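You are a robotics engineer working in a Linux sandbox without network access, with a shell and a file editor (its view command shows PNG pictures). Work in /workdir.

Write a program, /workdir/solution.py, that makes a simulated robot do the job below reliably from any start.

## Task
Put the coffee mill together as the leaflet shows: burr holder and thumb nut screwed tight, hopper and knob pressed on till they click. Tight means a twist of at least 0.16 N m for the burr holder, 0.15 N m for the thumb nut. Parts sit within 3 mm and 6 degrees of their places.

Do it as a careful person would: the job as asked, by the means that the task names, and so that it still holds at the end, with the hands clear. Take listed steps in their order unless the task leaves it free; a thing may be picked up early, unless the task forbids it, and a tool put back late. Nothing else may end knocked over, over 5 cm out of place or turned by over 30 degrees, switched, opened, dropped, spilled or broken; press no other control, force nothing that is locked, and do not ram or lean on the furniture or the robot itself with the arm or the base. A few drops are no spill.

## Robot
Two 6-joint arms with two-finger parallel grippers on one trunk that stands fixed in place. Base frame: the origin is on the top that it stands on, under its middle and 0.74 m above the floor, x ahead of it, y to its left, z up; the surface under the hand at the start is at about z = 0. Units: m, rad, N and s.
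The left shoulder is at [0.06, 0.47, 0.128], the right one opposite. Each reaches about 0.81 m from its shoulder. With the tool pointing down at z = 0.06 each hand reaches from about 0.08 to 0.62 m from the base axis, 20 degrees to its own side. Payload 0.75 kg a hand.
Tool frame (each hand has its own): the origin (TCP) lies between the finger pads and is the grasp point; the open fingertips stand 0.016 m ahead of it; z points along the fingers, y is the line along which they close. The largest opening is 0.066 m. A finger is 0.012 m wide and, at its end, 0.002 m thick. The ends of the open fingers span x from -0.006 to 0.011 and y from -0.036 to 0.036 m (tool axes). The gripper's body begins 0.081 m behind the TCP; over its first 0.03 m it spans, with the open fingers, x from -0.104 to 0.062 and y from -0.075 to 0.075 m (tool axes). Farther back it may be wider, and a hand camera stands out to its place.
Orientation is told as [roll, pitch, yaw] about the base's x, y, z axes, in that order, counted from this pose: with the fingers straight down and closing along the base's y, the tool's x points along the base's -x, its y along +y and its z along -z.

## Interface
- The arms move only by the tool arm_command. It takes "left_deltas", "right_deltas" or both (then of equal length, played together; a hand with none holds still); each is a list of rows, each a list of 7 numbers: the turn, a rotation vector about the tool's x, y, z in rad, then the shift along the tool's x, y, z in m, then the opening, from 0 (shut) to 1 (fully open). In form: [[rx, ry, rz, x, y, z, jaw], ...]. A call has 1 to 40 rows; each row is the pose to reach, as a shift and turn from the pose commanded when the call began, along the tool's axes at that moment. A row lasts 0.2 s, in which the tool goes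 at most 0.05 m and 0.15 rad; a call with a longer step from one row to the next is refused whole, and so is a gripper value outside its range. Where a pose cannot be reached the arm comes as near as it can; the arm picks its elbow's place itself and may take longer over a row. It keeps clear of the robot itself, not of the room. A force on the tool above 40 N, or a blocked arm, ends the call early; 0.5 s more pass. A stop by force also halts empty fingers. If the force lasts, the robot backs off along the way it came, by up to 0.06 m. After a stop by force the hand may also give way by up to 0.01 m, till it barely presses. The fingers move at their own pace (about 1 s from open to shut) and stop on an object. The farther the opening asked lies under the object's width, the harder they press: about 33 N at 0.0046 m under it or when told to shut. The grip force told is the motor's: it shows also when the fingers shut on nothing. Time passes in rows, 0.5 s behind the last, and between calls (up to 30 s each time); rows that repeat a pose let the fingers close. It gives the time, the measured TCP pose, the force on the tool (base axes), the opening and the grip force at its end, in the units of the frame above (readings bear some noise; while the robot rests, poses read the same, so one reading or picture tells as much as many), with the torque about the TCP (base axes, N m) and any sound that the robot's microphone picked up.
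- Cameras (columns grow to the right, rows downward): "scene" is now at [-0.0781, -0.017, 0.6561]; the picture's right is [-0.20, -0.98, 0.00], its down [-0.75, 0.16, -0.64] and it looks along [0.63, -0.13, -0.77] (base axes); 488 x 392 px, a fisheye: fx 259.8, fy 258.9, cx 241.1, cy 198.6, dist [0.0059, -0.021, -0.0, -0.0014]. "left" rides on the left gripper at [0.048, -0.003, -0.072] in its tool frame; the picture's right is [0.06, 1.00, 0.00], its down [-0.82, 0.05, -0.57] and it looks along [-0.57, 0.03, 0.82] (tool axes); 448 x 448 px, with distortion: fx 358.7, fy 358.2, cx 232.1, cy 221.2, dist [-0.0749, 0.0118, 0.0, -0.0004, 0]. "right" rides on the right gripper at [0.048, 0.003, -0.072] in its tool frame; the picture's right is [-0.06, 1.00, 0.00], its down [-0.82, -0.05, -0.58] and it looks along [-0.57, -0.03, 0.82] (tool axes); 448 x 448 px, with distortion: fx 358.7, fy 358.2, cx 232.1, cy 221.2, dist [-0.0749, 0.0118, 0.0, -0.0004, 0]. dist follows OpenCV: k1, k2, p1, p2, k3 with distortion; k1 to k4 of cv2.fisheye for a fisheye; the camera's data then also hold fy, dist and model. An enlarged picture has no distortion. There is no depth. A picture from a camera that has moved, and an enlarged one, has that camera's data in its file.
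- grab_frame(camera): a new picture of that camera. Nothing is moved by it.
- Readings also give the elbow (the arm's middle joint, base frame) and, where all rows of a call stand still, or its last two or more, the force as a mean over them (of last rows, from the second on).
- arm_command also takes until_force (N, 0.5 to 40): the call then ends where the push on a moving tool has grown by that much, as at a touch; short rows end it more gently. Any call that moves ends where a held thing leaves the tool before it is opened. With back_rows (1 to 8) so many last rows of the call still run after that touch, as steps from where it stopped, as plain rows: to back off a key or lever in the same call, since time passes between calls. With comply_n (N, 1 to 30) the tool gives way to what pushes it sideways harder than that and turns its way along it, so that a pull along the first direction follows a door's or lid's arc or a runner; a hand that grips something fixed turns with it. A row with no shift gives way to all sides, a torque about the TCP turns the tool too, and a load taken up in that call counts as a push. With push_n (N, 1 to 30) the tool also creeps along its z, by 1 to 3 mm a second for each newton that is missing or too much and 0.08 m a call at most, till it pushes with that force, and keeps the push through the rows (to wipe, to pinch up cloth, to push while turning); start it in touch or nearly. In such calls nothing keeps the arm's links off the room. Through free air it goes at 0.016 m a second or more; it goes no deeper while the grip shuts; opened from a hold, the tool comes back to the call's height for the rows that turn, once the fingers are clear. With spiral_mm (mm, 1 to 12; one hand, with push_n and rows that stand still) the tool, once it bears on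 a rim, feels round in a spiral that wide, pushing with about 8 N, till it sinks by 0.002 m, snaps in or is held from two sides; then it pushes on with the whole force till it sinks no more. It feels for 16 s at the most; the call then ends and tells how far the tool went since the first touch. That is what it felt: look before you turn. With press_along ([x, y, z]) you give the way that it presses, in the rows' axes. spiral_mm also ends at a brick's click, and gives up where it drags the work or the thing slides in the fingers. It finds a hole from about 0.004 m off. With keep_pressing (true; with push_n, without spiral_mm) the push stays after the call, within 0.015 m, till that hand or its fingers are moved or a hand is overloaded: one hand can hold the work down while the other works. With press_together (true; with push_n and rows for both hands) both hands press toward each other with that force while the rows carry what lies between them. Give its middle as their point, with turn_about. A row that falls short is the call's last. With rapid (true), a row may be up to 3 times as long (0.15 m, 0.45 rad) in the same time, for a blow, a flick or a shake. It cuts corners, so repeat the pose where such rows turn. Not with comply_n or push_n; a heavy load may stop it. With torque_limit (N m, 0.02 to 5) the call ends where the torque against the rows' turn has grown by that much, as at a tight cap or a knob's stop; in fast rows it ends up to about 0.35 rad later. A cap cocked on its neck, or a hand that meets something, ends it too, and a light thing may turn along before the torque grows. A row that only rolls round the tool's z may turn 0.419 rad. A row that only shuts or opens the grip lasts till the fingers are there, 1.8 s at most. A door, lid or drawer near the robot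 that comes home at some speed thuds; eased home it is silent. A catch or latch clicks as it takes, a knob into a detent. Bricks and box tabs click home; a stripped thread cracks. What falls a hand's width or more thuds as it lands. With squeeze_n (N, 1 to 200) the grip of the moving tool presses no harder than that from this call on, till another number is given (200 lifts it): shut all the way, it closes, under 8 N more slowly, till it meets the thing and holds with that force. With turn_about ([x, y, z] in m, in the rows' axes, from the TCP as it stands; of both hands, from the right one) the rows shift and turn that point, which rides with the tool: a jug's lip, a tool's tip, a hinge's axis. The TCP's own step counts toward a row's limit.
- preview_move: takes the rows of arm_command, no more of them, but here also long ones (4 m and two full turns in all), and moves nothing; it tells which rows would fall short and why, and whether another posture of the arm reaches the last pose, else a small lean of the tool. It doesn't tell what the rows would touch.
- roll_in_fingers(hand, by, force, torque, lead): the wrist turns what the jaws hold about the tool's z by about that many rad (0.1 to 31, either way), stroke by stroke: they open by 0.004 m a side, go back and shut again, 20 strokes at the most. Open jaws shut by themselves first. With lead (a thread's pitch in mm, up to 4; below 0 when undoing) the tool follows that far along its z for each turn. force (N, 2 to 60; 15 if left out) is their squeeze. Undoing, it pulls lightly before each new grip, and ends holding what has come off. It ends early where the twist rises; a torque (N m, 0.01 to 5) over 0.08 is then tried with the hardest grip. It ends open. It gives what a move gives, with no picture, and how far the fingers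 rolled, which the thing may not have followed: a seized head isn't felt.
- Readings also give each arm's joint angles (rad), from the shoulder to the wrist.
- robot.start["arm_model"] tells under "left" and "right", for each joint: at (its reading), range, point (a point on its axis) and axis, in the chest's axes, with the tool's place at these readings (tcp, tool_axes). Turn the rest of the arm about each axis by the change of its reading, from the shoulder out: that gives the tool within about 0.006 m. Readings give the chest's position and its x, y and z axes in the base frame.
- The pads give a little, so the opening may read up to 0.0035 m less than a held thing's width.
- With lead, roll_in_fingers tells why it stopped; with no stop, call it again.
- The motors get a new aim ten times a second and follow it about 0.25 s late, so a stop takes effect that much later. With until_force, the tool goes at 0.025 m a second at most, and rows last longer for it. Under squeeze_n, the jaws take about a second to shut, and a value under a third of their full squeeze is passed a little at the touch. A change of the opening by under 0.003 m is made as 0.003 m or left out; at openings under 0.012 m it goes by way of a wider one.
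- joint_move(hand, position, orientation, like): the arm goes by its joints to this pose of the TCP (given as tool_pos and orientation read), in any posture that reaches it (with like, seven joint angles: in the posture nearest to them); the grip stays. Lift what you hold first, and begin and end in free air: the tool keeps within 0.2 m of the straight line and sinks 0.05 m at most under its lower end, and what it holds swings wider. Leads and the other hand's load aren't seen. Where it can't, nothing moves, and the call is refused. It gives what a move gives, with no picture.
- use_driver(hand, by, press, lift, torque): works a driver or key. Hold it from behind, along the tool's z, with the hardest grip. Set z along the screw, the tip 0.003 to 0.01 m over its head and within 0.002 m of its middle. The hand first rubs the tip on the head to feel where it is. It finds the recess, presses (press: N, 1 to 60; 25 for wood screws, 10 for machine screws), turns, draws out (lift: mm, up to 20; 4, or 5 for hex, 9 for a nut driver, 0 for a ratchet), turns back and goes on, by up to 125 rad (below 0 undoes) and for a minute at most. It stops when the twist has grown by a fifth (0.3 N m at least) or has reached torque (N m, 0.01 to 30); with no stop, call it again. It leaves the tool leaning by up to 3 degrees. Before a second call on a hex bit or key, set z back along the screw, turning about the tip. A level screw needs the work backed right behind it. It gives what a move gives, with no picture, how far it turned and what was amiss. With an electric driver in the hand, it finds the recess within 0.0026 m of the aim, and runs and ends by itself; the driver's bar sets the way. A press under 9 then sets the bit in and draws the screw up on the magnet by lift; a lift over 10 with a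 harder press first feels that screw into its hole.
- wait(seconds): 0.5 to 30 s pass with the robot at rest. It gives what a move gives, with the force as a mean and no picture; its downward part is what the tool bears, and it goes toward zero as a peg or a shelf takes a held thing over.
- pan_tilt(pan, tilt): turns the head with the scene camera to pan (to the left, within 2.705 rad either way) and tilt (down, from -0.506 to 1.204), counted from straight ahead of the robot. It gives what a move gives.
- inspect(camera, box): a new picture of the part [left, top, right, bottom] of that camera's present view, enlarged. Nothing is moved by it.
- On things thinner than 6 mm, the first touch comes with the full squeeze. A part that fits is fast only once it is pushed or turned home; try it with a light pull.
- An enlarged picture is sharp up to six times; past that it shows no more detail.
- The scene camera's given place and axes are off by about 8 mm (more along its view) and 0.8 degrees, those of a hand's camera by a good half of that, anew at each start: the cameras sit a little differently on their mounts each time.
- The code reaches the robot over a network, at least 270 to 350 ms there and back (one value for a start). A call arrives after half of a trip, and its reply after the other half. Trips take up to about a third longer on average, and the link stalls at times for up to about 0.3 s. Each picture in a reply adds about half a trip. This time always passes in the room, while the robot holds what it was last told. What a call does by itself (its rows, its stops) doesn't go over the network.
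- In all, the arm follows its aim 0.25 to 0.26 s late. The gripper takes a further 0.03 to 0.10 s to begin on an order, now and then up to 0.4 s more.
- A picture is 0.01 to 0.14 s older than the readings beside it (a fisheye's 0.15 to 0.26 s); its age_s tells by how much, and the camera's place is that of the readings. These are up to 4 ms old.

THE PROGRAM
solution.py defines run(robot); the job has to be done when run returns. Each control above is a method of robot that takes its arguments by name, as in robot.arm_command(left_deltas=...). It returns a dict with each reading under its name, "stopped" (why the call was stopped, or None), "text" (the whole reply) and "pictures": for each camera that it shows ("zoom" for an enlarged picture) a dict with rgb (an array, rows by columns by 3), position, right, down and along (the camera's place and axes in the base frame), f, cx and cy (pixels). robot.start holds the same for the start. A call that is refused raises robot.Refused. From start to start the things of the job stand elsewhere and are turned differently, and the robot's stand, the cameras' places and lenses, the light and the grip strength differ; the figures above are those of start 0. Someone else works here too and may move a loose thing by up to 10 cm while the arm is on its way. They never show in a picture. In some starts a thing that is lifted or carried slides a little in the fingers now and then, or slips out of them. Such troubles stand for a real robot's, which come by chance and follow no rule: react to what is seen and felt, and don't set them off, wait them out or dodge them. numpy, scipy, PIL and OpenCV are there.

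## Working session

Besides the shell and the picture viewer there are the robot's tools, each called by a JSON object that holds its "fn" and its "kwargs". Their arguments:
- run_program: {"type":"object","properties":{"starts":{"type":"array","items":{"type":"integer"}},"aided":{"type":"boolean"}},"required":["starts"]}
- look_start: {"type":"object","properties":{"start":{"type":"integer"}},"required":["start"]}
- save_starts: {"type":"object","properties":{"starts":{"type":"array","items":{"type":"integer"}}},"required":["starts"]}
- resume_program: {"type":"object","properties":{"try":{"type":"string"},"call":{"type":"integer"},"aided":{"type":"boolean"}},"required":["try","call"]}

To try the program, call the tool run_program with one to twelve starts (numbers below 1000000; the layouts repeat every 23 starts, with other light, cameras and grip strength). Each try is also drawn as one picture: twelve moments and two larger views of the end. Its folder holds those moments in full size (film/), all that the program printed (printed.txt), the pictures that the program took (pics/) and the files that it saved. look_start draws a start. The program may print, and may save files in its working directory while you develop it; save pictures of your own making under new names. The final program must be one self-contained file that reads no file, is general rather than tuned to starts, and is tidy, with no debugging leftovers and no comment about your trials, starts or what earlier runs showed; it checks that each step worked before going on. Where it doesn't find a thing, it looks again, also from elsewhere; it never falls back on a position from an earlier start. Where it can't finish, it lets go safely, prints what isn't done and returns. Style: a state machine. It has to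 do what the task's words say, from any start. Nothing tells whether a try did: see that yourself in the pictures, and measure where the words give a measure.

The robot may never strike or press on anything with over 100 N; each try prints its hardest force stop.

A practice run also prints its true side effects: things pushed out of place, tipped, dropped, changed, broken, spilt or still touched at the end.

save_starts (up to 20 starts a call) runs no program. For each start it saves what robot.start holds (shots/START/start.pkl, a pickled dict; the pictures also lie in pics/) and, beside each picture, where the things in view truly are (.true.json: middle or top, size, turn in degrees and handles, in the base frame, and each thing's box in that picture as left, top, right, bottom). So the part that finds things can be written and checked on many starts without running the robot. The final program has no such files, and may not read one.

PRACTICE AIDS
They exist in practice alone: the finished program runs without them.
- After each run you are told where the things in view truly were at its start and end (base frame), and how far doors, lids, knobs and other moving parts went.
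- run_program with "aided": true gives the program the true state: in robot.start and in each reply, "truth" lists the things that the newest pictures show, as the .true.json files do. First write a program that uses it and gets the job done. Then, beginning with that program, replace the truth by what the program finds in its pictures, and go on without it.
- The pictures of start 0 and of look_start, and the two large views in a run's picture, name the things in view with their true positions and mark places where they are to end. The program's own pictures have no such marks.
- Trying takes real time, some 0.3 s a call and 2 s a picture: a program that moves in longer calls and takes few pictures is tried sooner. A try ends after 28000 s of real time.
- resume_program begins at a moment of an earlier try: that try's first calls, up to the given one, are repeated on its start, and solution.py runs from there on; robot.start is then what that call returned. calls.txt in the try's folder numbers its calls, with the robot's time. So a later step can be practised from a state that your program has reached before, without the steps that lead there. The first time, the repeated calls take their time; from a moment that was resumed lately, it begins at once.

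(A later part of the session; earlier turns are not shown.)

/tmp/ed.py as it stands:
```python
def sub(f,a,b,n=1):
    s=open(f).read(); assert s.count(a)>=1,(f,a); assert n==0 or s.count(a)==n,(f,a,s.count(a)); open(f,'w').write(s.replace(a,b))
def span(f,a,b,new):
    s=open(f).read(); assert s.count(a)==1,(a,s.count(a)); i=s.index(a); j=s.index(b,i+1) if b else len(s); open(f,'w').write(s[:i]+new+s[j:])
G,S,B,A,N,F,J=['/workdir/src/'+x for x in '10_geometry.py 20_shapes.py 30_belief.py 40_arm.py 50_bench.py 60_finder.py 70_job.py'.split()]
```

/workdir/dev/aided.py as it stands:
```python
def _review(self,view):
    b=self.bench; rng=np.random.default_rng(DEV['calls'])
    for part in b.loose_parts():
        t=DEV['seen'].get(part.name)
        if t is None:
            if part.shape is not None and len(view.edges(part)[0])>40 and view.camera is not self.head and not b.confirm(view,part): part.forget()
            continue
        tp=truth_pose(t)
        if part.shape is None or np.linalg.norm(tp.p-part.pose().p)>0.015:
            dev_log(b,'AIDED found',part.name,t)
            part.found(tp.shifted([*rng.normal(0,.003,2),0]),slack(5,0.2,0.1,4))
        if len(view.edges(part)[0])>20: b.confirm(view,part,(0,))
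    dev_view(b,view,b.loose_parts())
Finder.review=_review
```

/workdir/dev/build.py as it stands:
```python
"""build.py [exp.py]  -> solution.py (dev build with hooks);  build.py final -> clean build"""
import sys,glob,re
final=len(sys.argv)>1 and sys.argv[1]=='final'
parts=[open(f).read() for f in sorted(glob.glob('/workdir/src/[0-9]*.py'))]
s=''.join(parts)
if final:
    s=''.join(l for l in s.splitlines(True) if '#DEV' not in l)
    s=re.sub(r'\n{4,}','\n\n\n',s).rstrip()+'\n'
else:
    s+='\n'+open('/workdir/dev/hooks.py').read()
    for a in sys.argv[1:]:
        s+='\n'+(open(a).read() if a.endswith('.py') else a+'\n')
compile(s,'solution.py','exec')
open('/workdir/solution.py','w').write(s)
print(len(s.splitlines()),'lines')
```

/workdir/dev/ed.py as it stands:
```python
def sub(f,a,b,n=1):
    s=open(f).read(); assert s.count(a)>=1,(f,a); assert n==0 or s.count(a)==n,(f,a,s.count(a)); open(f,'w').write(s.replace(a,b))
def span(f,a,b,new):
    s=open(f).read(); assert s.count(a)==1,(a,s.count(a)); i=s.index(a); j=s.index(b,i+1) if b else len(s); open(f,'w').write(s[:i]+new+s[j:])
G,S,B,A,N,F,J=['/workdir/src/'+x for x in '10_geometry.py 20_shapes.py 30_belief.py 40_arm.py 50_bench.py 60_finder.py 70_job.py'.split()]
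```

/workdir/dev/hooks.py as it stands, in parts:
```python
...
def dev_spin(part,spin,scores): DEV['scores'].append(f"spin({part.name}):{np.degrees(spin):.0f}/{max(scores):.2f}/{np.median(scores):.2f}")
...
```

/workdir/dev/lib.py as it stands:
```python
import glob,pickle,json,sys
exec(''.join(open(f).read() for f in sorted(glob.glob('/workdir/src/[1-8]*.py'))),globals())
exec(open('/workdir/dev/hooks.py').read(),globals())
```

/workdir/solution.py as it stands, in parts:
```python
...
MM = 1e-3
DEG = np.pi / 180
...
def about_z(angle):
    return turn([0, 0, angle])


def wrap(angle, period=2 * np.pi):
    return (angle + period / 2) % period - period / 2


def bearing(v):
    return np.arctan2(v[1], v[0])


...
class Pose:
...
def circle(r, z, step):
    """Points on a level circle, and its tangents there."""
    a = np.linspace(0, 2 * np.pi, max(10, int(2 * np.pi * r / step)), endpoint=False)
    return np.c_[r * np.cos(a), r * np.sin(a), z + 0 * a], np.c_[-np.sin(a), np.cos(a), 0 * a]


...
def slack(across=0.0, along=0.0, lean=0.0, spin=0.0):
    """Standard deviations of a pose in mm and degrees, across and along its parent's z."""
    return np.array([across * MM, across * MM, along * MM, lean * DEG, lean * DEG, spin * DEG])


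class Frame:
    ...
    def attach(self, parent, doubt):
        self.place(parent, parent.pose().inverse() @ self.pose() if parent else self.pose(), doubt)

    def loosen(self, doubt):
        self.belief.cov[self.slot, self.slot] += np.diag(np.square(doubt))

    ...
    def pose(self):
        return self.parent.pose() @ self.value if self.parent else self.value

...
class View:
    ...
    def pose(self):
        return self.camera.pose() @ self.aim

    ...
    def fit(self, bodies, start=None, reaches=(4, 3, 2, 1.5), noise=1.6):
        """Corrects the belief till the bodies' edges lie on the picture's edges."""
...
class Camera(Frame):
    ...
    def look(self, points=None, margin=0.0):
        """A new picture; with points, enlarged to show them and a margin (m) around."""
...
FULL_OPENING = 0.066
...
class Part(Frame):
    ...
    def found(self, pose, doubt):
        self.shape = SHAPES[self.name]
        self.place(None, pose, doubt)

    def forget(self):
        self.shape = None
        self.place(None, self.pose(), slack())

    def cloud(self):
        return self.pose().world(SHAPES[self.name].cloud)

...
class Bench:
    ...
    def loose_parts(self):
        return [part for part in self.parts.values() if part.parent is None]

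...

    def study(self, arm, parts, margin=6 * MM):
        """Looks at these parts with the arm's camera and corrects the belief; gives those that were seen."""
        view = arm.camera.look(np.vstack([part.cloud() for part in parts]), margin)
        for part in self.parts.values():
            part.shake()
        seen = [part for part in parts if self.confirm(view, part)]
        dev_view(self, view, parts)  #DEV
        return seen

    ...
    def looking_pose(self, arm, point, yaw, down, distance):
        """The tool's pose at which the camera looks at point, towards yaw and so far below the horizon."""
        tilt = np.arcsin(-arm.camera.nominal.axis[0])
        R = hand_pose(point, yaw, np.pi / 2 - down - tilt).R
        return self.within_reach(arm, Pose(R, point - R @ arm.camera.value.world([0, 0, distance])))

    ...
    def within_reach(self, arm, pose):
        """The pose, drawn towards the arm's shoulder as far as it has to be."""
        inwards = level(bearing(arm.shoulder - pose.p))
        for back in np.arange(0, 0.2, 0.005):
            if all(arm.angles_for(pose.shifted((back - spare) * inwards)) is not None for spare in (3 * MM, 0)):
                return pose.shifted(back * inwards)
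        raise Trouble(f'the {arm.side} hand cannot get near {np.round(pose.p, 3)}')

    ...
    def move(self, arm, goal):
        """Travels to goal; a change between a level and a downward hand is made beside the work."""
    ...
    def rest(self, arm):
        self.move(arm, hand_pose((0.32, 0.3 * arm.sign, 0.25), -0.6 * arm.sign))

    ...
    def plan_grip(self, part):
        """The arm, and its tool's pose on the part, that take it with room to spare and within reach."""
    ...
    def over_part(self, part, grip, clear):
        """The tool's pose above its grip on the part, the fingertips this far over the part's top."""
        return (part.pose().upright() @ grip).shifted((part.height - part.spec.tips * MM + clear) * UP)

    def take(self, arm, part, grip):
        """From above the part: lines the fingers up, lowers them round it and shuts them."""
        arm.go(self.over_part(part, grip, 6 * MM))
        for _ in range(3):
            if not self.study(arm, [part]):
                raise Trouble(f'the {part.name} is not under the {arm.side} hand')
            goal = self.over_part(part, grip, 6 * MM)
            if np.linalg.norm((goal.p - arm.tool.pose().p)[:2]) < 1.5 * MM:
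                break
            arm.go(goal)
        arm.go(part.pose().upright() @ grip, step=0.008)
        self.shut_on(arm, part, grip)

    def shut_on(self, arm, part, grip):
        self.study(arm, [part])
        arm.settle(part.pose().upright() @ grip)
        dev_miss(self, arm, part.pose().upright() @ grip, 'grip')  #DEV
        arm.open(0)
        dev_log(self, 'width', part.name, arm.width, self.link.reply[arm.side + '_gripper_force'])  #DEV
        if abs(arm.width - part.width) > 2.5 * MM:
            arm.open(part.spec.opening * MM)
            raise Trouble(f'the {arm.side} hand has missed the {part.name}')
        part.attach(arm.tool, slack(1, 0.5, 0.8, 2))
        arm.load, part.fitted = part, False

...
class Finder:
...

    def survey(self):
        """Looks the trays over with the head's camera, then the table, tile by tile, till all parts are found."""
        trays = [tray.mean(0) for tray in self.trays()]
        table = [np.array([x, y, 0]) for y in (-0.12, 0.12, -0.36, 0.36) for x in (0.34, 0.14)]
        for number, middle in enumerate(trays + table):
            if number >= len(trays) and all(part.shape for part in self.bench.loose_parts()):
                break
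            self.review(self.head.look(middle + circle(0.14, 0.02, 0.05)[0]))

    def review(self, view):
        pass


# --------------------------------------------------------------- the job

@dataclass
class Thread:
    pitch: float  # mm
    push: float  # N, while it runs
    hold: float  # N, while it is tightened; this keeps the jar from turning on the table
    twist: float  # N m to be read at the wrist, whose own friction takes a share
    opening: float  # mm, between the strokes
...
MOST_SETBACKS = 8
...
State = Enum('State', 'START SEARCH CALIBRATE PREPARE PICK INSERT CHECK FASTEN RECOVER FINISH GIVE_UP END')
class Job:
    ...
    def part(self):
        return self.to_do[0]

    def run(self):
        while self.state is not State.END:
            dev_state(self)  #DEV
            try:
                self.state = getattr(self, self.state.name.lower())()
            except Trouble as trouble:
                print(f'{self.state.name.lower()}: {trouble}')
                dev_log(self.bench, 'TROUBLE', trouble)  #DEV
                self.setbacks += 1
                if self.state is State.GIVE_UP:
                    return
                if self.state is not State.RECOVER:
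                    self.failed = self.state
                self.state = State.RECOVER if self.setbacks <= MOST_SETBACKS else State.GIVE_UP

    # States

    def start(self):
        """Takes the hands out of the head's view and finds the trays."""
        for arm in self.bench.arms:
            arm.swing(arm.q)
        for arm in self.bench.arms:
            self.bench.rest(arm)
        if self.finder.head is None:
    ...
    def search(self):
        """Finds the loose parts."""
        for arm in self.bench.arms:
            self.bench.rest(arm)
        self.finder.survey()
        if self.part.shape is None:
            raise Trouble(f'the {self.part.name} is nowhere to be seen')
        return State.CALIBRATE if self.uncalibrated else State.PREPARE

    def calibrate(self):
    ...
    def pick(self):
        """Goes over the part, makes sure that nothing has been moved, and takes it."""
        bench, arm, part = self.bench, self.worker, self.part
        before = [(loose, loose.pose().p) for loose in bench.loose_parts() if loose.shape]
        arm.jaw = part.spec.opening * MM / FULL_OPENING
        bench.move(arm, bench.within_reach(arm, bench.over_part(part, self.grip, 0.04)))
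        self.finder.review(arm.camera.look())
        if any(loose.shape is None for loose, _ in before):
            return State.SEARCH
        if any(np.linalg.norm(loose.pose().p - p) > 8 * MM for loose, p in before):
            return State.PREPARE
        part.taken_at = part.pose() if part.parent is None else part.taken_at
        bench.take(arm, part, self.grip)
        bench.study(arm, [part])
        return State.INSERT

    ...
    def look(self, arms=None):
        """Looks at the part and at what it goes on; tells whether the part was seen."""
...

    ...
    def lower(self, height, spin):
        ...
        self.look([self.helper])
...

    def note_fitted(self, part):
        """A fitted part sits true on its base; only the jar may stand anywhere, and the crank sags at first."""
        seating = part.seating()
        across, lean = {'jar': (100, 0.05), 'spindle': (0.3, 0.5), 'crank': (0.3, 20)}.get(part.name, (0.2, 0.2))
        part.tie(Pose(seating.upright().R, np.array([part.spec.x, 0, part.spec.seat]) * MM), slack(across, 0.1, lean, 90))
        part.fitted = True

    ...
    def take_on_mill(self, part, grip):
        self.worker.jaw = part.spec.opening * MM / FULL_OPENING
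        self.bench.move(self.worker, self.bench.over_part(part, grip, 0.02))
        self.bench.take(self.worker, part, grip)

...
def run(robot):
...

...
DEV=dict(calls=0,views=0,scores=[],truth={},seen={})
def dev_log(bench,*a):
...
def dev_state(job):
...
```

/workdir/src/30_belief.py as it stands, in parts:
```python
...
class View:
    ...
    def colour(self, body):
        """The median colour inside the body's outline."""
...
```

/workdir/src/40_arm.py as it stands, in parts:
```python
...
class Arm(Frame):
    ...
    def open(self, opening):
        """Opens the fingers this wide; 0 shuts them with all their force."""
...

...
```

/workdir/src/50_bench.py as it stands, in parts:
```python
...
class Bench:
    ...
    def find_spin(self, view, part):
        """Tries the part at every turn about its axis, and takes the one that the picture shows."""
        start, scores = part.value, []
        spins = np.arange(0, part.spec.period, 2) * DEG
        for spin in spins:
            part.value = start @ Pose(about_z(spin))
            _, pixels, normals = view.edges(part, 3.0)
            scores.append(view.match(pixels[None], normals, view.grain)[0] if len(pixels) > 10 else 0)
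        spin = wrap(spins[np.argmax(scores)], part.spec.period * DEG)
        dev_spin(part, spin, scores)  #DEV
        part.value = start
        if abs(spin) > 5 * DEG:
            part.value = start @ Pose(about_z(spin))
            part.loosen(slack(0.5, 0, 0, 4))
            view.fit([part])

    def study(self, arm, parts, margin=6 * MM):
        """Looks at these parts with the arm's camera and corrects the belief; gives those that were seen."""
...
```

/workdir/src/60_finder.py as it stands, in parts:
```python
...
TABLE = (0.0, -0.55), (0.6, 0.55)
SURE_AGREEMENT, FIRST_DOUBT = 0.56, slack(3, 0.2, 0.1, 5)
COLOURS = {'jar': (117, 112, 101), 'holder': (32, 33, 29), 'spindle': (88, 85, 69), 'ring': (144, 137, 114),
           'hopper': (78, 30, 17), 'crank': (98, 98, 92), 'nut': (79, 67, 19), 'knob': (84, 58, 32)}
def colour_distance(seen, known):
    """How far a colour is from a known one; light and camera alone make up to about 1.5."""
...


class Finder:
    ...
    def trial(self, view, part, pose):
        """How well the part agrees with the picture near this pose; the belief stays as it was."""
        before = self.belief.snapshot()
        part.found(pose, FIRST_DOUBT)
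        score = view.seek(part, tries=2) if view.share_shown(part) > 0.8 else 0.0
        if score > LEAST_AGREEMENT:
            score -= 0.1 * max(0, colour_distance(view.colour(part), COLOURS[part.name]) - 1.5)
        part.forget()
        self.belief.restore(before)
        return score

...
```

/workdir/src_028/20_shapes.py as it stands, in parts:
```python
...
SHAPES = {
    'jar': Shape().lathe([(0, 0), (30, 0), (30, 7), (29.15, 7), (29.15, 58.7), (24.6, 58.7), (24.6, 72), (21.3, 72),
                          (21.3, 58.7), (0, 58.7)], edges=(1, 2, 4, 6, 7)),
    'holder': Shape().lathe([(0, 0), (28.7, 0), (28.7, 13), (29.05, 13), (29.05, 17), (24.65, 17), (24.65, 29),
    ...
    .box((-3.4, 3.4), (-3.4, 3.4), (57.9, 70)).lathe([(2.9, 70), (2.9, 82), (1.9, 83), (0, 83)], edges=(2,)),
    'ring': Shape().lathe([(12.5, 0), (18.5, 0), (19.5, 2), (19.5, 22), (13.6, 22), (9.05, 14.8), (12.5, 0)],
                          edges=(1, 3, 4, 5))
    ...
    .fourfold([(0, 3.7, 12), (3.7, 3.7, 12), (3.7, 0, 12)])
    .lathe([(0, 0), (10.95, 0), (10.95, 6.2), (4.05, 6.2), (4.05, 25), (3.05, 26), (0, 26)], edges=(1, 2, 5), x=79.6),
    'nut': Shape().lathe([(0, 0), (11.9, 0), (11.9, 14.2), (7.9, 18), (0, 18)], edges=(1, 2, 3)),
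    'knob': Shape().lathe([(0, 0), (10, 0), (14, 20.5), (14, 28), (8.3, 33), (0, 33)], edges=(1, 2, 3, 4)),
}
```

```bash
cd /workdir; python3 - <<'E'
exec(open('/workdir/dev/ed.py').read())
sub(S,"(10, 0), (14, 20.5), (14, 28), (8.3, 33)","(9.9, 0), (13.8, 20.5), (13.55, 28), (8.1, 33)")
sub(S,'''(29.15, 58.7), (24.6, 58.7), (24.6, 72), (21.3, 72),
                          (21.3, 58.7), (0, 58.7)], edges=(1, 2, 4, 6, 7)),''','''(29.15, 58.5), (24.4, 58.5), (24.4, 70.6), (23, 72),
                          (21.3, 72), (21.3, 58.5), (0, 58.5)], edges=(1, 2, 4, 6, 8)),''')
sub(S,"(9.05, 14.8)","(9.05, 16)")
sub(S,"(3.05, 26)","(2.7, 25.9)")
E
python3 dev/dims3.py knob jar ring > /tmp/a.txt & python3 dev/t_find.py 'runs/028*[29]/views/v00[23]_s*' > /tmp/b.txt; wait; cat /tmp/a.txt /tmp/b.txt
```

```text
knob 41 views
   r 9.90 -0.08  z 0.00 +0.04  ok 0.89 n 836
   r 13.80 -0.00  z 20.50 +0.08  ok 0.81 n 1303
   r 13.55 -0.11  z 28.00 +0.10  ok 0.79 n 2062
   r 8.10 -0.04  z 33.00 +0.07  ok 0.77 n 1340
jar 73 views
   r 30.00 -0.02  z 0.00 +0.02  ok 0.87 n 3019
   r 30.00 +0.22  z 7.00 -0.07  ok 0.60 n 3784
   r 29.15 +0.04  z 58.50 -0.09  ok 0.76 n 3394
   r 24.40 +0.08  z 70.60 +0.03  ok 0.35 n 1676
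   r 21.30 +0.00  z 72.00 -0.34  ok 0.97 n 1416
ring 74 views
   r 18.50 +0.09  z 0.00 +0.04  ok 0.73 n 1133
   r 19.50 +0.03  z 22.00 -0.08  ok 0.94 n 7450
   r 13.60 +0.01  z 22.00 -0.07  ok 0.85 n 5257
   r 9.05 +0.03  z 16.00 +0.24  ok 0.88 n 2171
028_start2 v002_s 12s holder:0.83 2mm/0d | ring:0.89 2mm/-0d | nut:0.94 2mm | knob:0.97 2mm   FP 0.47 spindle
028_start2 v003_s 9s spindle:0.82 1mm/-3d | hopper:0.89 1mm | crank:0.78 1mm/-0d | nut:0.61 408mm | knob:0.56 491mm   FP 0.61 nut
028_start9 v002_s 9s holder:0.82 1mm/-0d | ring:0.87 1mm/0d | nut:0.99 1mm | knob:0.94 1mm   FP 0.49 ring
028_start9 v003_s 8s spindle:0.82 1mm/6d | hopper:0.95 1mm | crank:0.78 1mm/-0d | nut:0.63 407mm | knob:0.64 487mm   FP 0.64 knob
```

```bash
cd /workdir; python3 - <<'E'
exec(open('/workdir/dev/ed.py').read())
sub(S,'''(24.4, 58.5), (24.4, 70.6), (23, 72),
                          (21.3, 72), (21.3, 58.5), (0, 58.5)], edges=(1, 2, 4, 6, 8)),''','''(24.5, 58.5), (24.5, 71.7),
                          (21.3, 71.7), (21.3, 58.5), (0, 58.5)], edges=(1, 2, 4, 7)),''')
sub(S,"(9.05, 16)","(9.05, 16.2)")
sub(F,"SURE_AGREEMENT, FIRST_DOUBT = 0.56","SURE_AGREEMENT, FIRST_DOUBT = 0.58")
sub(F,'''            score -= 0.1 * max(0, colour_distance(view.colour(part), COLOURS[part.name]) - 1.5)
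''','''            score -= 0.1 * max(0, colour_distance(view.colour(part), COLOURS[part.name]) - 1.5)
            score -= 0.15 * (part.name in ('nut', 'knob'))  # so few edges are easily mistaken
''')
span(N,"        spin = wrap(spins[np.argmax","    def study",'''        spin = wrap(spins[np.argmax(scores)], part.spec.period * DEG)
        dev_spin(part, spin, scores)  #DEV
        part.value = start
        if max(scores) > max(scores[:3] + scores[-2:]) + 0.01:
            part.value = start @ Pose(about_z(spin))
            part.loosen(slack(0.5, 0, 0, 4))
            view.fit([part])

''')
sub(N,'''            if not self.study(arm, [part]):
                raise''','''            if not self.study(arm, [part]):
                if part.parent is None:
                    part.forget()
                raise''')
span(F,"    def survey(self)","    def review(self",'''    def survey(self):
        """Looks the trays over with the head's camera, then the table, tile by tile, till all parts are found."""
        trays = [tray.mean(0) for tray in self.trays()]
        table = [np.array([x, y, 0]) for y in (-0.12, 0.12, -0.36, 0.36) for x in (0.34, 0.14)]
        for number, middle in enumerate(trays + table):
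            if number >= len(trays) and all(part.shape for part in self.bench.loose_parts()):
                break
            self.review(self.head.look(middle + circle(0.14, 0.02, 0.05)[0]))

    def scout(self, part):
        """Looks for a part that the head does not show with the hands' cameras, from above."""
        bench = self.bench
        for arm in bench.arms:
            for x, y in ((0.36, 0.28), (0.33, 0.08), (0.14, 0.14)):
                if part.shape is None:
                    point = np.array([x, y * arm.sign, 0])
                    bench.move(arm, bench.looking_pose(arm, point, bearing(point - arm.shoulder), 65 * DEG, 0.33))
                    self.review(arm.camera.look())
            bench.rest(arm)

''')
span(J,"    def run(self):","    # States",'''    def run(self):
        while self.state is not State.END:
            dev_state(self)  #DEV
            try:
                self.state = getattr(self, self.state.name.lower())()
            except Trouble as trouble:
                if self.state is not State.RECOVER and self.state is not State.GIVE_UP:
                    self.failed = self.state
                self.state = self.retry(State.RECOVER, trouble)

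    def retry(self, state, reason):
        """Goes on with this state after a setback, unless there have been too many."""
        print(f'{self.state.name.lower()}: {reason}')
        dev_log(self.bench, 'TROUBLE', reason)  #DEV
        self.setbacks += 1
        if self.state is State.GIVE_UP:
            return State.END
        return state if self.setbacks <= MOST_SETBACKS else State.GIVE_UP

''')
sub(J,'''        self.finder.survey()
        if self.part.shape is None:
''','''        self.finder.survey()
        if self.part.shape is None:
            self.finder.scout(self.part)
        if self.part.shape is None:
''')
span(J,"        before = [(loose","        part.attach(arm.tool",'''        known = [loose for loose in bench.loose_parts() if loose.shape]
        bench.hover(arm, part, self.grip)
        self.finder.review(arm.camera.look())
        gone = [loose.name for loose in known if loose.shape is None]
        if gone:
            return self.retry(State.SEARCH, f'not in its place any more: {", ".join(gone)}')
        grip = bench.plan_grip(part, [arm])[1]
        bench.hover(arm, part, grip)
        part.taken_at = part.pose() if part.parent is None else part.taken_at
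        bench.take(arm, part, grip)
''')
sub(N,"    def take(self, arm",'''    def hover(self, arm, part, grip, clear=0.04):
        arm.jaw = part.spec.opening * MM / FULL_OPENING
        self.move(arm, self.within_reach(arm, self.over_part(part, grip, clear)))

    def take(self, arm''')
span(J,"        self.worker.jaw = part.spec.opening","        self.bench.take(self.worker","        self.bench.hover(self.worker, part, grip, 0.02)\n")
sub(J,'''            self.setbacks += 1
            return State.PREPARE if self.setbacks <= MOST_SETBACKS else State.GIVE_UP
''','''            return self.retry(State.PREPARE, f'the {part.name} does not sit right')
''')
sub(J,'''        seating = part.seating()
        height, aside''','''        if spec.period:
            self.bench.find_spin(self.worker.camera.look(part.cloud(), 6 * MM), part)
        seating = part.seating()
        height, aside''')
E
python3 dev/build.py "MOST_SETBACKS=3"; python3 -m pyflakes solution.py 2>/dev/null | head
```

```text
1819 lines
```

{"fn": "run_program", "kwargs": {"starts": [24,29,45,32,23,25,26,27,28,30,33,34], "aided": true}}

```text
start 24: the program ran to its end; ended at 1357 s after 619 calls; force stops 0; side effects: none; picture: runs/029_start24/film.png
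truly, at the start (base frame, m): coffee mill jar middle [0.334, -0.287, 0.036], turned 151.0 degrees; mill spindle middle [0.358, -0.43, 0.045], turned 104.0 degrees; ring burr middle [0.382, 0.025, 0.015], turned 110.0 degrees; mill crank middle [0.287, -0.501, 0.017], turned -72.0 degrees; burr holder middle [0.282, -0.043, 0.019], turned 80.0 degrees; mill hopper middle [0.378, -0.518, 0.029], turned 104.0 degrees; thumb nut middle [0.37, -0.061, 0.013], turned 80.0 degrees; crank knob middle [0.294, 0.046, 0.021], turned 80.0 degrees; checked tea towel middle [0.309, 0.394, 0.021], its own corners [[0.298, 0.399, 0.001], [0.382, 0.461, 0.001], [0.266, 0.484, 0.001], [0.289, 0.228, 0.001]], 29% lying open; leaflet middle [0.579, -0.344, 0.133], turned -92.0 degrees; dish tray middle [0.327, -0.489, 0.006], turned -76.0 degrees; dish tray middle [0.331, -0.009, 0.006], turned -100.0 degrees
truly, at the end (base frame, m): coffee mill jar middle [0.165, -0.001, 0.036], turned 67.0 degrees; mill spindle middle [0.166, 0.0, 0.118], turned 84.0 degrees; ring burr middle [0.165, 0.0, 0.087], turned 103.0 degrees; mill crank middle [0.207, 0.0, 0.147], turned 0.0 degrees; burr holder middle [0.165, -0.001, 0.074], turned 103.0 degrees; mill hopper middle [0.165, -0.001, 0.102], turned 158.0 degrees; thumb nut middle [0.167, 0.0, 0.155], turned -60.0 degrees; crank knob middle [0.247, 0.0, 0.156], turned 169.0 degrees; checked tea towel middle [0.309, 0.394, 0.021], its own corners [[0.298, 0.399, 0.001], [0.382, 0.461, 0.001], [0.266, 0.484, 0.001], [0.289, 0.228, 0.001]], 29% lying open; leaflet middle [0.579, -0.344, 0.133], turned -92.0 degrees; dish tray middle [0.327, -0.49, 0.006], turned -76.0 degrees; dish tray middle [0.331, -0.009, 0.006], turned -100.0 degrees
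The mill is put together.

start 29: the program ran to its end; ended at 370 s after 140 calls; force stops 0; side effects: none; picture: runs/029_start29/film.png
truly, at the start (base frame, m): coffee mill jar middle [0.334, -0.191, 0.036], turned 137.0 degrees; mill spindle middle [0.374, -0.401, 0.045], turned 101.0 degrees; ring burr middle [0.363, 0.026, 0.015], turned 93.0 degrees; mill crank middle [0.299, -0.468, 0.017], turned -75.0 degrees; burr holder middle [0.247, -0.01, 0.019], turned 63.0 degrees; mill hopper middle [0.389, -0.489, 0.029], turned 101.0 degrees; thumb nut middle [0.326, -0.053, 0.013], turned 63.0 degrees; crank knob middle [0.285, 0.072, 0.021], turned 63.0 degrees; dish tray middle [0.304, 0.009, 0.006], turned -117.0 degrees; leaflet middle [0.575, -0.32, 0.133], turned -88.0 degrees; dish tray middle [0.34, -0.459, 0.006], turned -79.0 degrees
truly, at the end (base frame, m): coffee mill jar middle [0.161, -0.003, 0.036], turned 91.0 degrees; mill spindle middle [0.374, -0.401, 0.045], turned 101.0 degrees; ring burr middle [0.363, 0.026, 0.015], turned 93.0 degrees; mill crank middle [0.299, -0.468, 0.017], turned -75.0 degrees; burr holder middle [0.277, 0.032, 0.019], turned -162.0 degrees; mill hopper middle [0.389, -0.489, 0.029], turned 101.0 degrees; thumb nut middle [0.326, -0.053, 0.013], turned 63.0 degrees; crank knob middle [0.287, 0.078, 0.021], turned 66.0 degrees; checked tea towel middle [0.309, 0.445, 0.021], its own corners [[0.298, 0.449, 0.001], [0.382, 0.511, 0.001], [0.266, 0.534, 0.001], [0.289, 0.278, 0.001]], 29% lying open; dish tray middle [0.34, -0.459, 0.006], turned -79.0 degrees; leaflet middle [0.575, -0.32, 0.133], turned -88.0 degrees; dish tray middle [0.304, 0.009, 0.006], turned -117.0 degrees
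insert: the holder has left the right hand
pick: not in its place any more: holder
pick: not in its place any more: holder
pick: the holder is not under the left hand
Not done: holder, spindle, ring, hopper, crank, nut, knob

start 45: the program ran to its end; ended at 1287 s after 570 calls; force stops 0; side effects: none; picture: runs/029_start45/film.png
truly, at the start (base frame, m): coffee mill jar middle [0.311, -0.199, 0.036], turned -137.0 degrees; mill spindle middle [0.374, -0.405, 0.045], turned 98.0 degrees; ring burr middle [0.374, 0.031, 0.015], turned 109.0 degrees; mill crank middle [0.294, -0.467, 0.017], turned -78.0 degrees; burr holder middle [0.273, -0.034, 0.019], turned 79.0 degrees; mill hopper middle [0.383, -0.495, 0.029], turned 98.0 degrees; thumb nut middle [0.36, -0.055, 0.013], turned 79.0 degrees; crank knob middle [0.287, 0.054, 0.021], turned 79.0 degrees; dish tray middle [0.322, -0.002, 0.006], turned -101.0 degrees; dish tray middle [0.336, -0.461, 0.006], turned -82.0 degrees; leaflet middle [0.58, -0.112, 0.133], turned -99.0 degrees; checked tea towel middle [0.309, 0.395, 0.021], its own corners [[0.298, 0.399, 0.001], [0.382, 0.461, 0.001], [0.266, 0.484, 0.001], [0.289, 0.228, 0.001]], 29% lying open
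truly, at the end (base frame, m): coffee mill jar middle [0.16, 0.004, 0.036], turned 140.0 degrees; mill spindle middle [0.161, 0.004, 0.118], turned -87.0 degrees; ring burr middle [0.162, 0.005, 0.099], turned 122.0 degrees; mill crank middle [0.203, 0.007, 0.143], turned 3.0 degrees; burr holder middle [0.16, 0.004, 0.074], turned -166.0 degrees; mill hopper middle [0.16, 0.004, 0.102], turned 147.0 degrees; thumb nut middle [0.359, -0.056, 0.013], turned 78.0 degrees; crank knob middle [0.287, 0.054, 0.021], turned 79.0 degrees; checked tea towel middle [0.309, 0.395, 0.021], its own corners [[0.298, 0.399, 0.001], [0.382, 0.461, 0.001], [0.266, 0.484, 0.001], [0.289, 0.228, 0.001]], 29% lying open; dish tray middle [0.336, -0.461, 0.006], turned -82.0 degrees; leaflet middle [0.58, -0.112, 0.133], turned -99.0 degrees; dish tray middle [0.322, -0.002, 0.006], turned -101.0 degrees
check: the nut does not sit right
insert: the nut will not line up
insert: the nut does not go in
insert: the nut does not go in
Not done: nut, knob

start 32: the program ran to its end; ended at 1344 s after 622 calls; force stops 0; side effects: none; picture: runs/029_start32/film.png
truly, at the start (base frame, m): coffee mill jar middle [0.283, -0.161, 0.036], turned 149.0 degrees; mill spindle middle [0.376, -0.373, 0.045], turned 83.0 degrees; ring burr middle [0.356, 0.094, 0.015], turned 143.0 degrees; mill crank middle [0.283, -0.413, 0.017], turned -93.0 degrees; burr holder middle [0.309, -0.017, 0.019], turned 113.0 degrees; mill hopper middle [0.362, -0.462, 0.029], turned 83.0 degrees; thumb nut middle [0.393, 0.016, 0.013], turned 113.0 degrees; crank knob middle [0.271, 0.064, 0.021], turned 113.0 degrees; dish tray middle [0.331, 0.038, 0.006], turned -67.0 degrees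; dish tray middle [0.325, -0.417, 0.006], turned -97.0 degrees; leaflet middle [0.597, -0.286, 0.133], turned -96.0 degrees; checked tea towel middle [0.309, 0.445, 0.021], its own corners [[0.298, 0.449, 0.001], [0.382, 0.511, 0.001], [0.266, 0.534, 0.001], [0.289, 0.278, 0.001]], 29% lying open
truly, at the end (base frame, m): coffee mill jar middle [0.182, -0.015, 0.036], turned -6.0 degrees; mill spindle middle [0.183, -0.016, 0.118], turned -95.0 degrees; ring burr middle [0.182, -0.015, 0.087], turned 136.0 degrees; mill crank middle [0.224, -0.015, 0.147], turned 1.0 degrees; burr holder middle [0.182, -0.015, 0.074], turned 136.0 degrees; mill hopper middle [0.182, -0.015, 0.102], turned 86.0 degrees; thumb nut middle [0.184, -0.016, 0.155], turned -179.0 degrees; crank knob middle [0.264, -0.015, 0.156], turned 78.0 degrees; checked tea towel middle [0.309, 0.445, 0.021], its own corners [[0.298, 0.449, 0.001], [0.382, 0.511, 0.001], [0.266, 0.534, 0.001], [0.289, 0.278, 0.001]], 29% lying open; dish tray middle [0.325, -0.417, 0.006], turned -97.0 degrees; leaflet middle [0.597, -0.286, 0.133], turned -96.0 degrees; dish tray middle [0.331, 0.038, 0.006], turned -67.0 degrees
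The mill is put together.

start 23: the program ran to its end; ended at 1453 s after 647 calls; force stops 0; side effects: none; picture: runs/029_start23/film.png
truly, at the start (base frame, m): coffee mill jar middle [0.342, -0.188, 0.036], turned 24.0 degrees; mill spindle middle [0.369, -0.361, 0.045], turned 81.0 degrees; ring burr middle [0.379, 0.129, 0.015], turned 122.0 degrees; mill crank middle [0.275, -0.397, 0.017], turned -95.0 degrees; burr holder middle [0.296, 0.041, 0.019], turned 92.0 degrees; mill hopper middle [0.352, -0.449, 0.029], turned 81.0 degrees; thumb nut middle [0.386, 0.042, 0.013], turned 92.0 degrees; crank knob middle [0.289, 0.131, 0.021], turned 92.0 degrees; dish tray middle [0.336, 0.085, 0.006], turned -88.0 degrees; leaflet middle [0.59, -0.186, 0.133], turned -80.0 degrees; dish tray middle [0.317, -0.403, 0.006], turned -99.0 degrees; checked tea towel middle [0.309, 0.495, 0.021], its own corners [[0.298, 0.499, 0.001], [0.382, 0.561, 0.001], [0.266, 0.584, 0.001], [0.289, 0.328, 0.001]], 29% lying open
truly, at the end (base frame, m): coffee mill jar middle [0.168, -0.022, 0.036], turned -89.0 degrees; mill spindle middle [0.169, -0.021, 0.118], turned -96.0 degrees; ring burr middle [0.168, -0.022, 0.087], turned 76.0 degrees; mill crank middle [0.21, -0.022, 0.147], turned 0.0 degrees; burr holder middle [0.168, -0.022, 0.074], turned -104.0 degrees; mill hopper middle [0.168, -0.022, 0.102], turned 90.0 degrees; thumb nut middle [0.169, -0.021, 0.155], turned 180.0 degrees; crank knob middle [0.249, -0.022, 0.156], turned 122.0 degrees; dish tray middle [0.317, -0.403, 0.006], turned -99.0 degrees; checked tea towel middle [0.309, 0.495, 0.021], its own corners [[0.298, 0.499, 0.001], [0.382, 0.561, 0.001], [0.266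, 0.584, 0.001], [0.289, 0.328, 0.001]], 29% lying open; dish tray middle [0.336, 0.085, 0.006], turned -88.0 degrees; leaflet middle [0.59, -0.186, 0.133], turned -80.0 degrees
The mill is put together.

start 25: the program ran to its end; ended at 1413 s after 635 calls; force stops 0; side effects: none; picture: runs/029_start25/film.png
truly, at the start (base frame, m): coffee mill jar middle [0.295, -0.132, 0.036], turned 67.0 degrees; mill spindle middle [0.403, -0.272, 0.045], turned 73.0 degrees; ring burr middle [0.372, 0.181, 0.015], turned 142.0 degrees; mill crank middle [0.305, -0.294, 0.017], turned -103.0 degrees; burr holder middle [0.323, 0.071, 0.019], turned 112.0 degrees; mill hopper middle [0.373, -0.357, 0.029], turned 73.0 degrees; thumb nut middle [0.407, 0.102, 0.013], turned 112.0 degrees; crank knob middle [0.286, 0.153, 0.021], turned 112.0 degrees; dish tray middle [0.345, -0.306, 0.006], turned -107.0 degrees; dish tray middle [0.346, 0.125, 0.006], turned -68.0 degrees; leaflet middle [0.592, -0.2, 0.133], turned -86.0 degrees
truly, at the end (base frame, m): coffee mill jar middle [0.178, -0.004, 0.036], turned -22.0 degrees; mill spindle middle [0.178, -0.004, 0.118], turned 175.0 degrees; ring burr middle [0.178, -0.004, 0.087], turned 110.0 degrees; mill crank middle [0.22, -0.004, 0.146], turned 1.0 degrees; burr holder middle [0.178, -0.004, 0.074], turned -70.0 degrees; mill hopper middle [0.178, -0.004, 0.102], turned 55.0 degrees; thumb nut middle [0.18, -0.004, 0.156], turned 159.0 degrees; crank knob middle [0.26, -0.003, 0.155], turned 172.0 degrees; dish tray middle [0.345, -0.306, 0.006], turned -107.0 degrees; dish tray middle [0.346, 0.125, 0.006], turned -68.0 degrees; leaflet middle [0.592, -0.2, 0.133], turned -86.0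 degrees; checked tea towel middle [0.309, 0.545, 0.021], its own corners [[0.298, 0.549, 0.001], [0.382, 0.611, 0.001], [0.266, 0.634, 0.001], [0.289, 0.378, 0.001]], 29% lying open
insert: the nut does not go in
The mill is put together.

start 26: the program ran to its end; ended at 1553 s after 710 calls; force stops 0; side effects: none; picture: runs/029_start26/film.png
truly, at the start (base frame, m): coffee mill jar middle [0.296, -0.023, 0.036], turned 143.0 degrees; mill spindle middle [0.377, -0.165, 0.045], turned 84.0 degrees; ring burr middle [0.376, 0.209, 0.015], turned 117.0 degrees; mill crank middle [0.286, -0.207, 0.017], turned -92.0 degrees; burr holder middle [0.285, 0.129, 0.019], turned 87.0 degrees; mill hopper middle [0.366, -0.255, 0.029], turned 84.0 degrees; thumb nut middle [0.375, 0.121, 0.013], turned 87.0 degrees; crank knob middle [0.286, 0.219, 0.021], turned 87.0 degrees; leaflet middle [0.559, 0.021, 0.133], turned -96.0 degrees; dish tray middle [0.328, -0.211, 0.006], turned -96.0 degrees; dish tray middle [0.329, 0.169, 0.006], turned -93.0 degrees
truly, at the end (base frame, m): coffee mill jar middle [0.169, 0.005, 0.036], turned 28.0 degrees; mill spindle middle [0.17, 0.005, 0.118], turned 172.0 degrees; ring burr middle [0.169, 0.005, 0.087], turned 92.0 degrees; mill crank middle [0.211, 0.003, 0.147], turned -2.0 degrees; burr holder middle [0.169, 0.005, 0.074], turned -88.0 degrees; mill hopper middle [0.169, 0.005, 0.102], turned 56.0 degrees; thumb nut middle [0.171, 0.005, 0.156], turned 148.0 degrees; crank knob middle [0.251, 0.002, 0.156], turned 144.0 degrees; dish tray middle [0.328, -0.211, 0.006], turned -96.0 degrees; dish tray middle [0.329, 0.169, 0.006], turned -93.0 degrees; checked tea towel middle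 [0.309, 0.594, 0.021], its own corners [[0.298, 0.599, 0.001], [0.382, 0.661, 0.001], [0.266, 0.684, 0.001], [0.289, 0.428, 0.001]], 29% lying open; leaflet middle [0.559, 0.021, 0.133], turned -96.0 degrees
insert: the nut will not line up
fasten: the right camera does not show the crank
The mill is put together.

start 27: the program ran to its end; ended at 204 s after 73 calls; force stops 0; side effects: none; picture: runs/029_start27/film.png
truly, at the start (base frame, m): coffee mill jar middle [0.364, -0.103, 0.036], turned 170.0 degrees; mill spindle middle [0.383, -0.355, 0.045], turned 76.0 degrees; ring burr middle [0.367, 0.166, 0.015], turned 118.0 degrees; mill crank middle [0.287, -0.384, 0.017], turned -100.0 degrees; burr holder middle [0.278, 0.085, 0.019], turned 88.0 degrees; mill hopper middle [0.359, -0.442, 0.029], turned 76.0 degrees; thumb nut middle [0.368, 0.079, 0.013], turned 88.0 degrees; crank knob middle [0.278, 0.175, 0.021], turned 88.0 degrees; dish tray middle [0.321, 0.126, 0.006], turned -92.0 degrees; checked tea towel middle [0.309, 0.495, 0.021], its own corners [[0.298, 0.499, 0.001], [0.382, 0.561, 0.001], [0.266, 0.584, 0.001], [0.289, 0.328, 0.001]], 29% lying open; leaflet middle [0.573, -0.087, 0.133], turned -93.0 degrees; dish tray middle [0.328, -0.393, 0.006], turned -104.0 degrees
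truly, at the end (base frame, m): coffee mill jar middle [0.364, -0.103, 0.036], turned 170.0 degrees; mill spindle middle [0.383, -0.355, 0.045], turned 76.0 degrees; ring burr middle [0.367, 0.166, 0.015], turned 118.0 degrees; mill crank middle [0.287, -0.384, 0.017], turned -100.0 degrees; burr holder middle [0.278, 0.085, 0.019], turned 88.0 degrees; mill hopper middle [0.359, -0.442, 0.029], turned 76.0 degrees; thumb nut middle [0.368, 0.079, 0.013], turned 88.0 degrees; crank knob middle [0.278, 0.175, 0.021], turned 88.0 degrees; dish tray middle [0.328, -0.393, 0.006], turned -104.0 degrees; dish tray middle [0.321, 0.126, 0.006], turned -92.0 degrees; checked tea towel middle [0.309, 0.495, 0.021], its own corners [[0.298, 0.499, 0.001], [0.382, 0.561, 0.001], [0.266, 0.584, 0.001], [0.289, 0.328, 0.001]], 29% lying open; leaflet middle [0.573, -0.087, 0.133], turned -93.0 degrees
calibrate: the left camera shows none of the parts
pick: not in its place any more: jar
pick: not in its place any more: jar
pick: not in its place any more: jar
Not done: jar, holder, spindle, ring, hopper, crank, nut, knob

start 28: the program ran to its end; ended at 1404 s after 640 calls; force stops 0; side effects: none; picture: runs/029_start28/film.png
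truly, at the start (base frame, m): coffee mill jar middle [0.294, -0.104, 0.036], turned 131.0 degrees; mill spindle middle [0.374, -0.308, 0.045], turned 85.0 degrees; ring burr middle [0.36, 0.145, 0.015], turned 131.0 degrees; mill crank middle [0.282, -0.35, 0.017], turned -91.0 degrees; burr holder middle [0.29, 0.046, 0.019], turned 101.0 degrees; mill hopper middle [0.362, -0.397, 0.029], turned 85.0 degrees; thumb nut middle [0.379, 0.06, 0.013], turned 101.0 degrees; crank knob middle [0.271, 0.134, 0.021], turned 101.0 degrees; dish tray middle [0.324, 0.095, 0.006], turned -79.0 degrees; leaflet middle [0.556, -0.09, 0.133], turned -94.0 degrees; dish tray middle [0.324, -0.353, 0.006], turned -95.0 degrees; checked tea towel middle [0.309, 0.495, 0.021], its own corners [[0.298, 0.499, 0.001], [0.382, 0.561, 0.001], [0.266, 0.584, 0.001], [0.289, 0.328, 0.001]], 29% lying open
truly, at the end (base frame, m): coffee mill jar middle [0.155, 0.006, 0.036], turned 56.0 degrees; mill spindle middle [0.156, 0.006, 0.118], turned -95.0 degrees; ring burr middle [0.155, 0.006, 0.087], turned 134.0 degrees; mill crank middle [0.197, 0.006, 0.146], turned 0.0 degrees; burr holder middle [0.155, 0.006, 0.074], turned -46.0 degrees; mill hopper middle [0.155, 0.006, 0.102], turned 78.0 degrees; thumb nut middle [0.157, 0.006, 0.156], turned -120.0 degrees; crank knob middle [0.237, 0.006, 0.155], turned 146.0 degrees; dish tray middle [0.324, -0.353, 0.006], turned -95.0 degrees; checked tea towel middle [0.309, 0.495, 0.021], its own corners [[0.298, 0.499, 0.001], [0.382, 0.561, 0.001], [0.266, 0.584, 0.001], [0.289, 0.328, 0.001]], 29% lying open; dish tray middle [0.324, 0.095, 0.006], turned -79.0 degrees; leaflet middle [0.556, -0.09, 0.133], turned -94.0 degrees
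check: the nut stands 2.4 mm over its seat
The mill is put together.

start 30: the program ran to its end; ended at 1511 s after 722 calls; force stops 0; side effects: none; picture: runs/029_start30/film.png
truly, at the start (base frame, m): coffee mill jar middle [0.292, -0.106, 0.036], turned 33.0 degrees; mill spindle middle [0.352, -0.311, 0.045], turned 92.0 degrees; ring burr middle [0.391, 0.113, 0.015], turned 99.0 degrees; mill crank middle [0.266, -0.365, 0.017], turned -84.0 degrees; burr holder middle [0.28, 0.066, 0.019], turned 69.0 degrees; mill hopper middle [0.352, -0.401, 0.029], turned 92.0 degrees; thumb nut middle [0.363, 0.031, 0.013], turned 69.0 degrees; crank knob middle [0.31, 0.151, 0.021], turned 69.0 degrees; dish tray middle [0.334, 0.09, 0.006], turned -111.0 degrees; leaflet middle [0.582, -0.049, 0.133], turned -91.0 degrees; dish tray middle [0.308, -0.363, 0.006], turned -88.0 degrees; checked tea towel middle [0.309, 0.494, 0.021], its own corners [[0.298, 0.499, 0.001], [0.382, 0.561, 0.001], [0.266, 0.584, 0.001], [0.289, 0.328, 0.001]], 29% lying open
truly, at the end (base frame, m): coffee mill jar middle [0.157, 0.0, 0.036], turned -96.0 degrees; mill spindle middle [0.158, 0.001, 0.118], turned -97.0 degrees; ring burr middle [0.157, 0.001, 0.087], turned 92.0 degrees; mill crank middle [0.199, 0.0, 0.147], turned -1.0 degrees; burr holder middle [0.157, 0.0, 0.074], turned -88.0 degrees; mill hopper middle [0.157, 0.0, 0.102], turned 80.0 degrees; thumb nut middle [0.159, 0.0, 0.155], turned 166.0 degrees; crank knob middle [0.239, -0.001, 0.156], turned 115.0 degrees; dish tray middle [0.308, -0.362, 0.006], turned -88.0 degrees; checked tea towel middle [0.309, 0.494, 0.021], its own corners [[0.298, 0.499, 0.001], [0.382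, 0.561, 0.001], [0.266, 0.584, 0.001], [0.289, 0.328, 0.001]], 29% lying open; dish tray middle [0.334, 0.09, 0.006], turned -111.0 degrees; leaflet middle [0.582, -0.049, 0.133], turned -91.0 degrees
pick: the jar is not under the right hand
insert: the ring does not go in
The mill is put together.

start 33: the program ran to its end; ended at 1425 s after 651 calls; force stops 0; side effects: none; picture: runs/029_start33/film.png
truly, at the start (base frame, m): coffee mill jar middle [0.276, -0.106, 0.036], turned 48.0 degrees; mill spindle middle [0.367, -0.298, 0.045], turned 95.0 degrees; ring burr middle [0.362, 0.214, 0.015], turned 122.0 degrees; mill crank middle [0.284, -0.356, 0.017], turned -81.0 degrees; burr holder middle [0.277, 0.128, 0.019], turned 92.0 degrees; mill hopper middle [0.372, -0.388, 0.029], turned 95.0 degrees; thumb nut middle [0.367, 0.127, 0.013], turned 92.0 degrees; crank knob middle [0.272, 0.218, 0.021], turned 92.0 degrees; dish tray middle [0.318, 0.171, 0.006], turned -88.0 degrees; leaflet middle [0.597, -0.071, 0.133], turned -88.0 degrees; dish tray middle [0.326, -0.352, 0.006], turned -85.0 degrees; checked tea towel middle [0.309, 0.544, 0.021], its own corners [[0.298, 0.549, 0.001], [0.382, 0.611, 0.001], [0.266, 0.634, 0.001], [0.289, 0.378, 0.001]], 29% lying open
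truly, at the end (base frame, m): coffee mill jar middle [0.163, 0.0, 0.036], turned -15.0 degrees; mill spindle middle [0.164, 0.0, 0.118], turned -96.0 degrees; ring burr middle [0.163, 0.0, 0.087], turned 139.0 degrees; mill crank middle [0.206, 0.0, 0.146], turned 0.0 degrees; burr holder middle [0.163, 0.0, 0.074], turned -41.0 degrees; mill hopper middle [0.163, 0.0, 0.102], turned 95.0 degrees; thumb nut middle [0.165, 0.0, 0.156], turned 150.0 degrees; crank knob middle [0.245, 0.0, 0.155], turned 149.0 degrees; dish tray middle [0.326, -0.352, 0.006], turned -85.0 degrees; dish tray middle [0.318, 0.171, 0.006], turned -88.0 degrees; checked tea towel middle [0.309, 0.544, 0.021], its own corners [[0.298, 0.549, 0.001], [0.382, 0.611, 0.001], [0.266, 0.634, 0.001], [0.289, 0.378, 0.001]], 29% lying open; leaflet middle [0.597, -0.071, 0.133], turned -88.0 degrees
insert: the ring does not go in
The mill is put together.

start 34: the program ran to its end; ended at 1301 s after 548 calls; force stops 0; side effects: none; picture: runs/029_start34/film.png
truly, at the start (base frame, m): coffee mill jar middle [0.303, -0.156, 0.036], turned -113.0 degrees; mill spindle middle [0.38, -0.36, 0.045], turned 90.0 degrees; ring burr middle [0.38, 0.099, 0.015], turned 107.0 degrees; mill crank middle [0.293, -0.41, 0.017], turned -86.0 degrees; burr holder middle [0.277, 0.036, 0.019], turned 77.0 degrees; mill hopper middle [0.377, -0.45, 0.029], turned 90.0 degrees; thumb nut middle [0.364, 0.014, 0.013], turned 77.0 degrees; crank knob middle [0.294, 0.125, 0.021], turned 77.0 degrees; dish tray middle [0.327, 0.068, 0.006], turned -103.0 degrees; leaflet middle [0.591, -0.129, 0.133], turned -98.0 degrees; dish tray middle [0.335, -0.41, 0.006], turned -90.0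 degrees; checked tea towel middle [0.309, 0.445, 0.021], its own corners [[0.298, 0.449, 0.001], [0.382, 0.511, 0.001], [0.266, 0.534, 0.001], [0.289, 0.278, 0.001]], 29% lying open
truly, at the end (base frame, m): coffee mill jar middle [0.165, -0.004, 0.036], turned 94.0 degrees; mill spindle middle [0.166, -0.004, 0.118], turned -82.0 degrees; ring burr middle [0.167, -0.003, 0.099], turned 140.0 degrees; mill crank middle [0.208, 0.002, 0.142], turned 8.0 degrees; burr holder middle [0.165, -0.004, 0.074], turned -134.0 degrees; mill hopper middle [0.165, -0.004, 0.102], turned 15.0 degrees; thumb nut middle [0.167, -0.004, 0.159], turned 27.0 degrees; crank knob middle [0.294, 0.125, 0.021], turned 77.0 degrees; dish tray middle [0.335, -0.41, 0.006], turned -90.0 degrees; checked tea towel middle [0.309, 0.445, 0.021], its own corners [[0.298, 0.449, 0.001], [0.382, 0.511, 0.001], [0.266, 0.534, 0.001], [0.289, 0.278, 0.001]], 29% lying open; dish tray middle [0.327, 0.068, 0.006], turned -103.0 degrees; leaflet middle [0.591, -0.129, 0.133], turned -98.0 degrees
fasten: the nut is not on its thread
check: the nut does not sit right
insert: the nut does not go in
fasten: the right camera does not show the crank
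Not done: nut, knob
```

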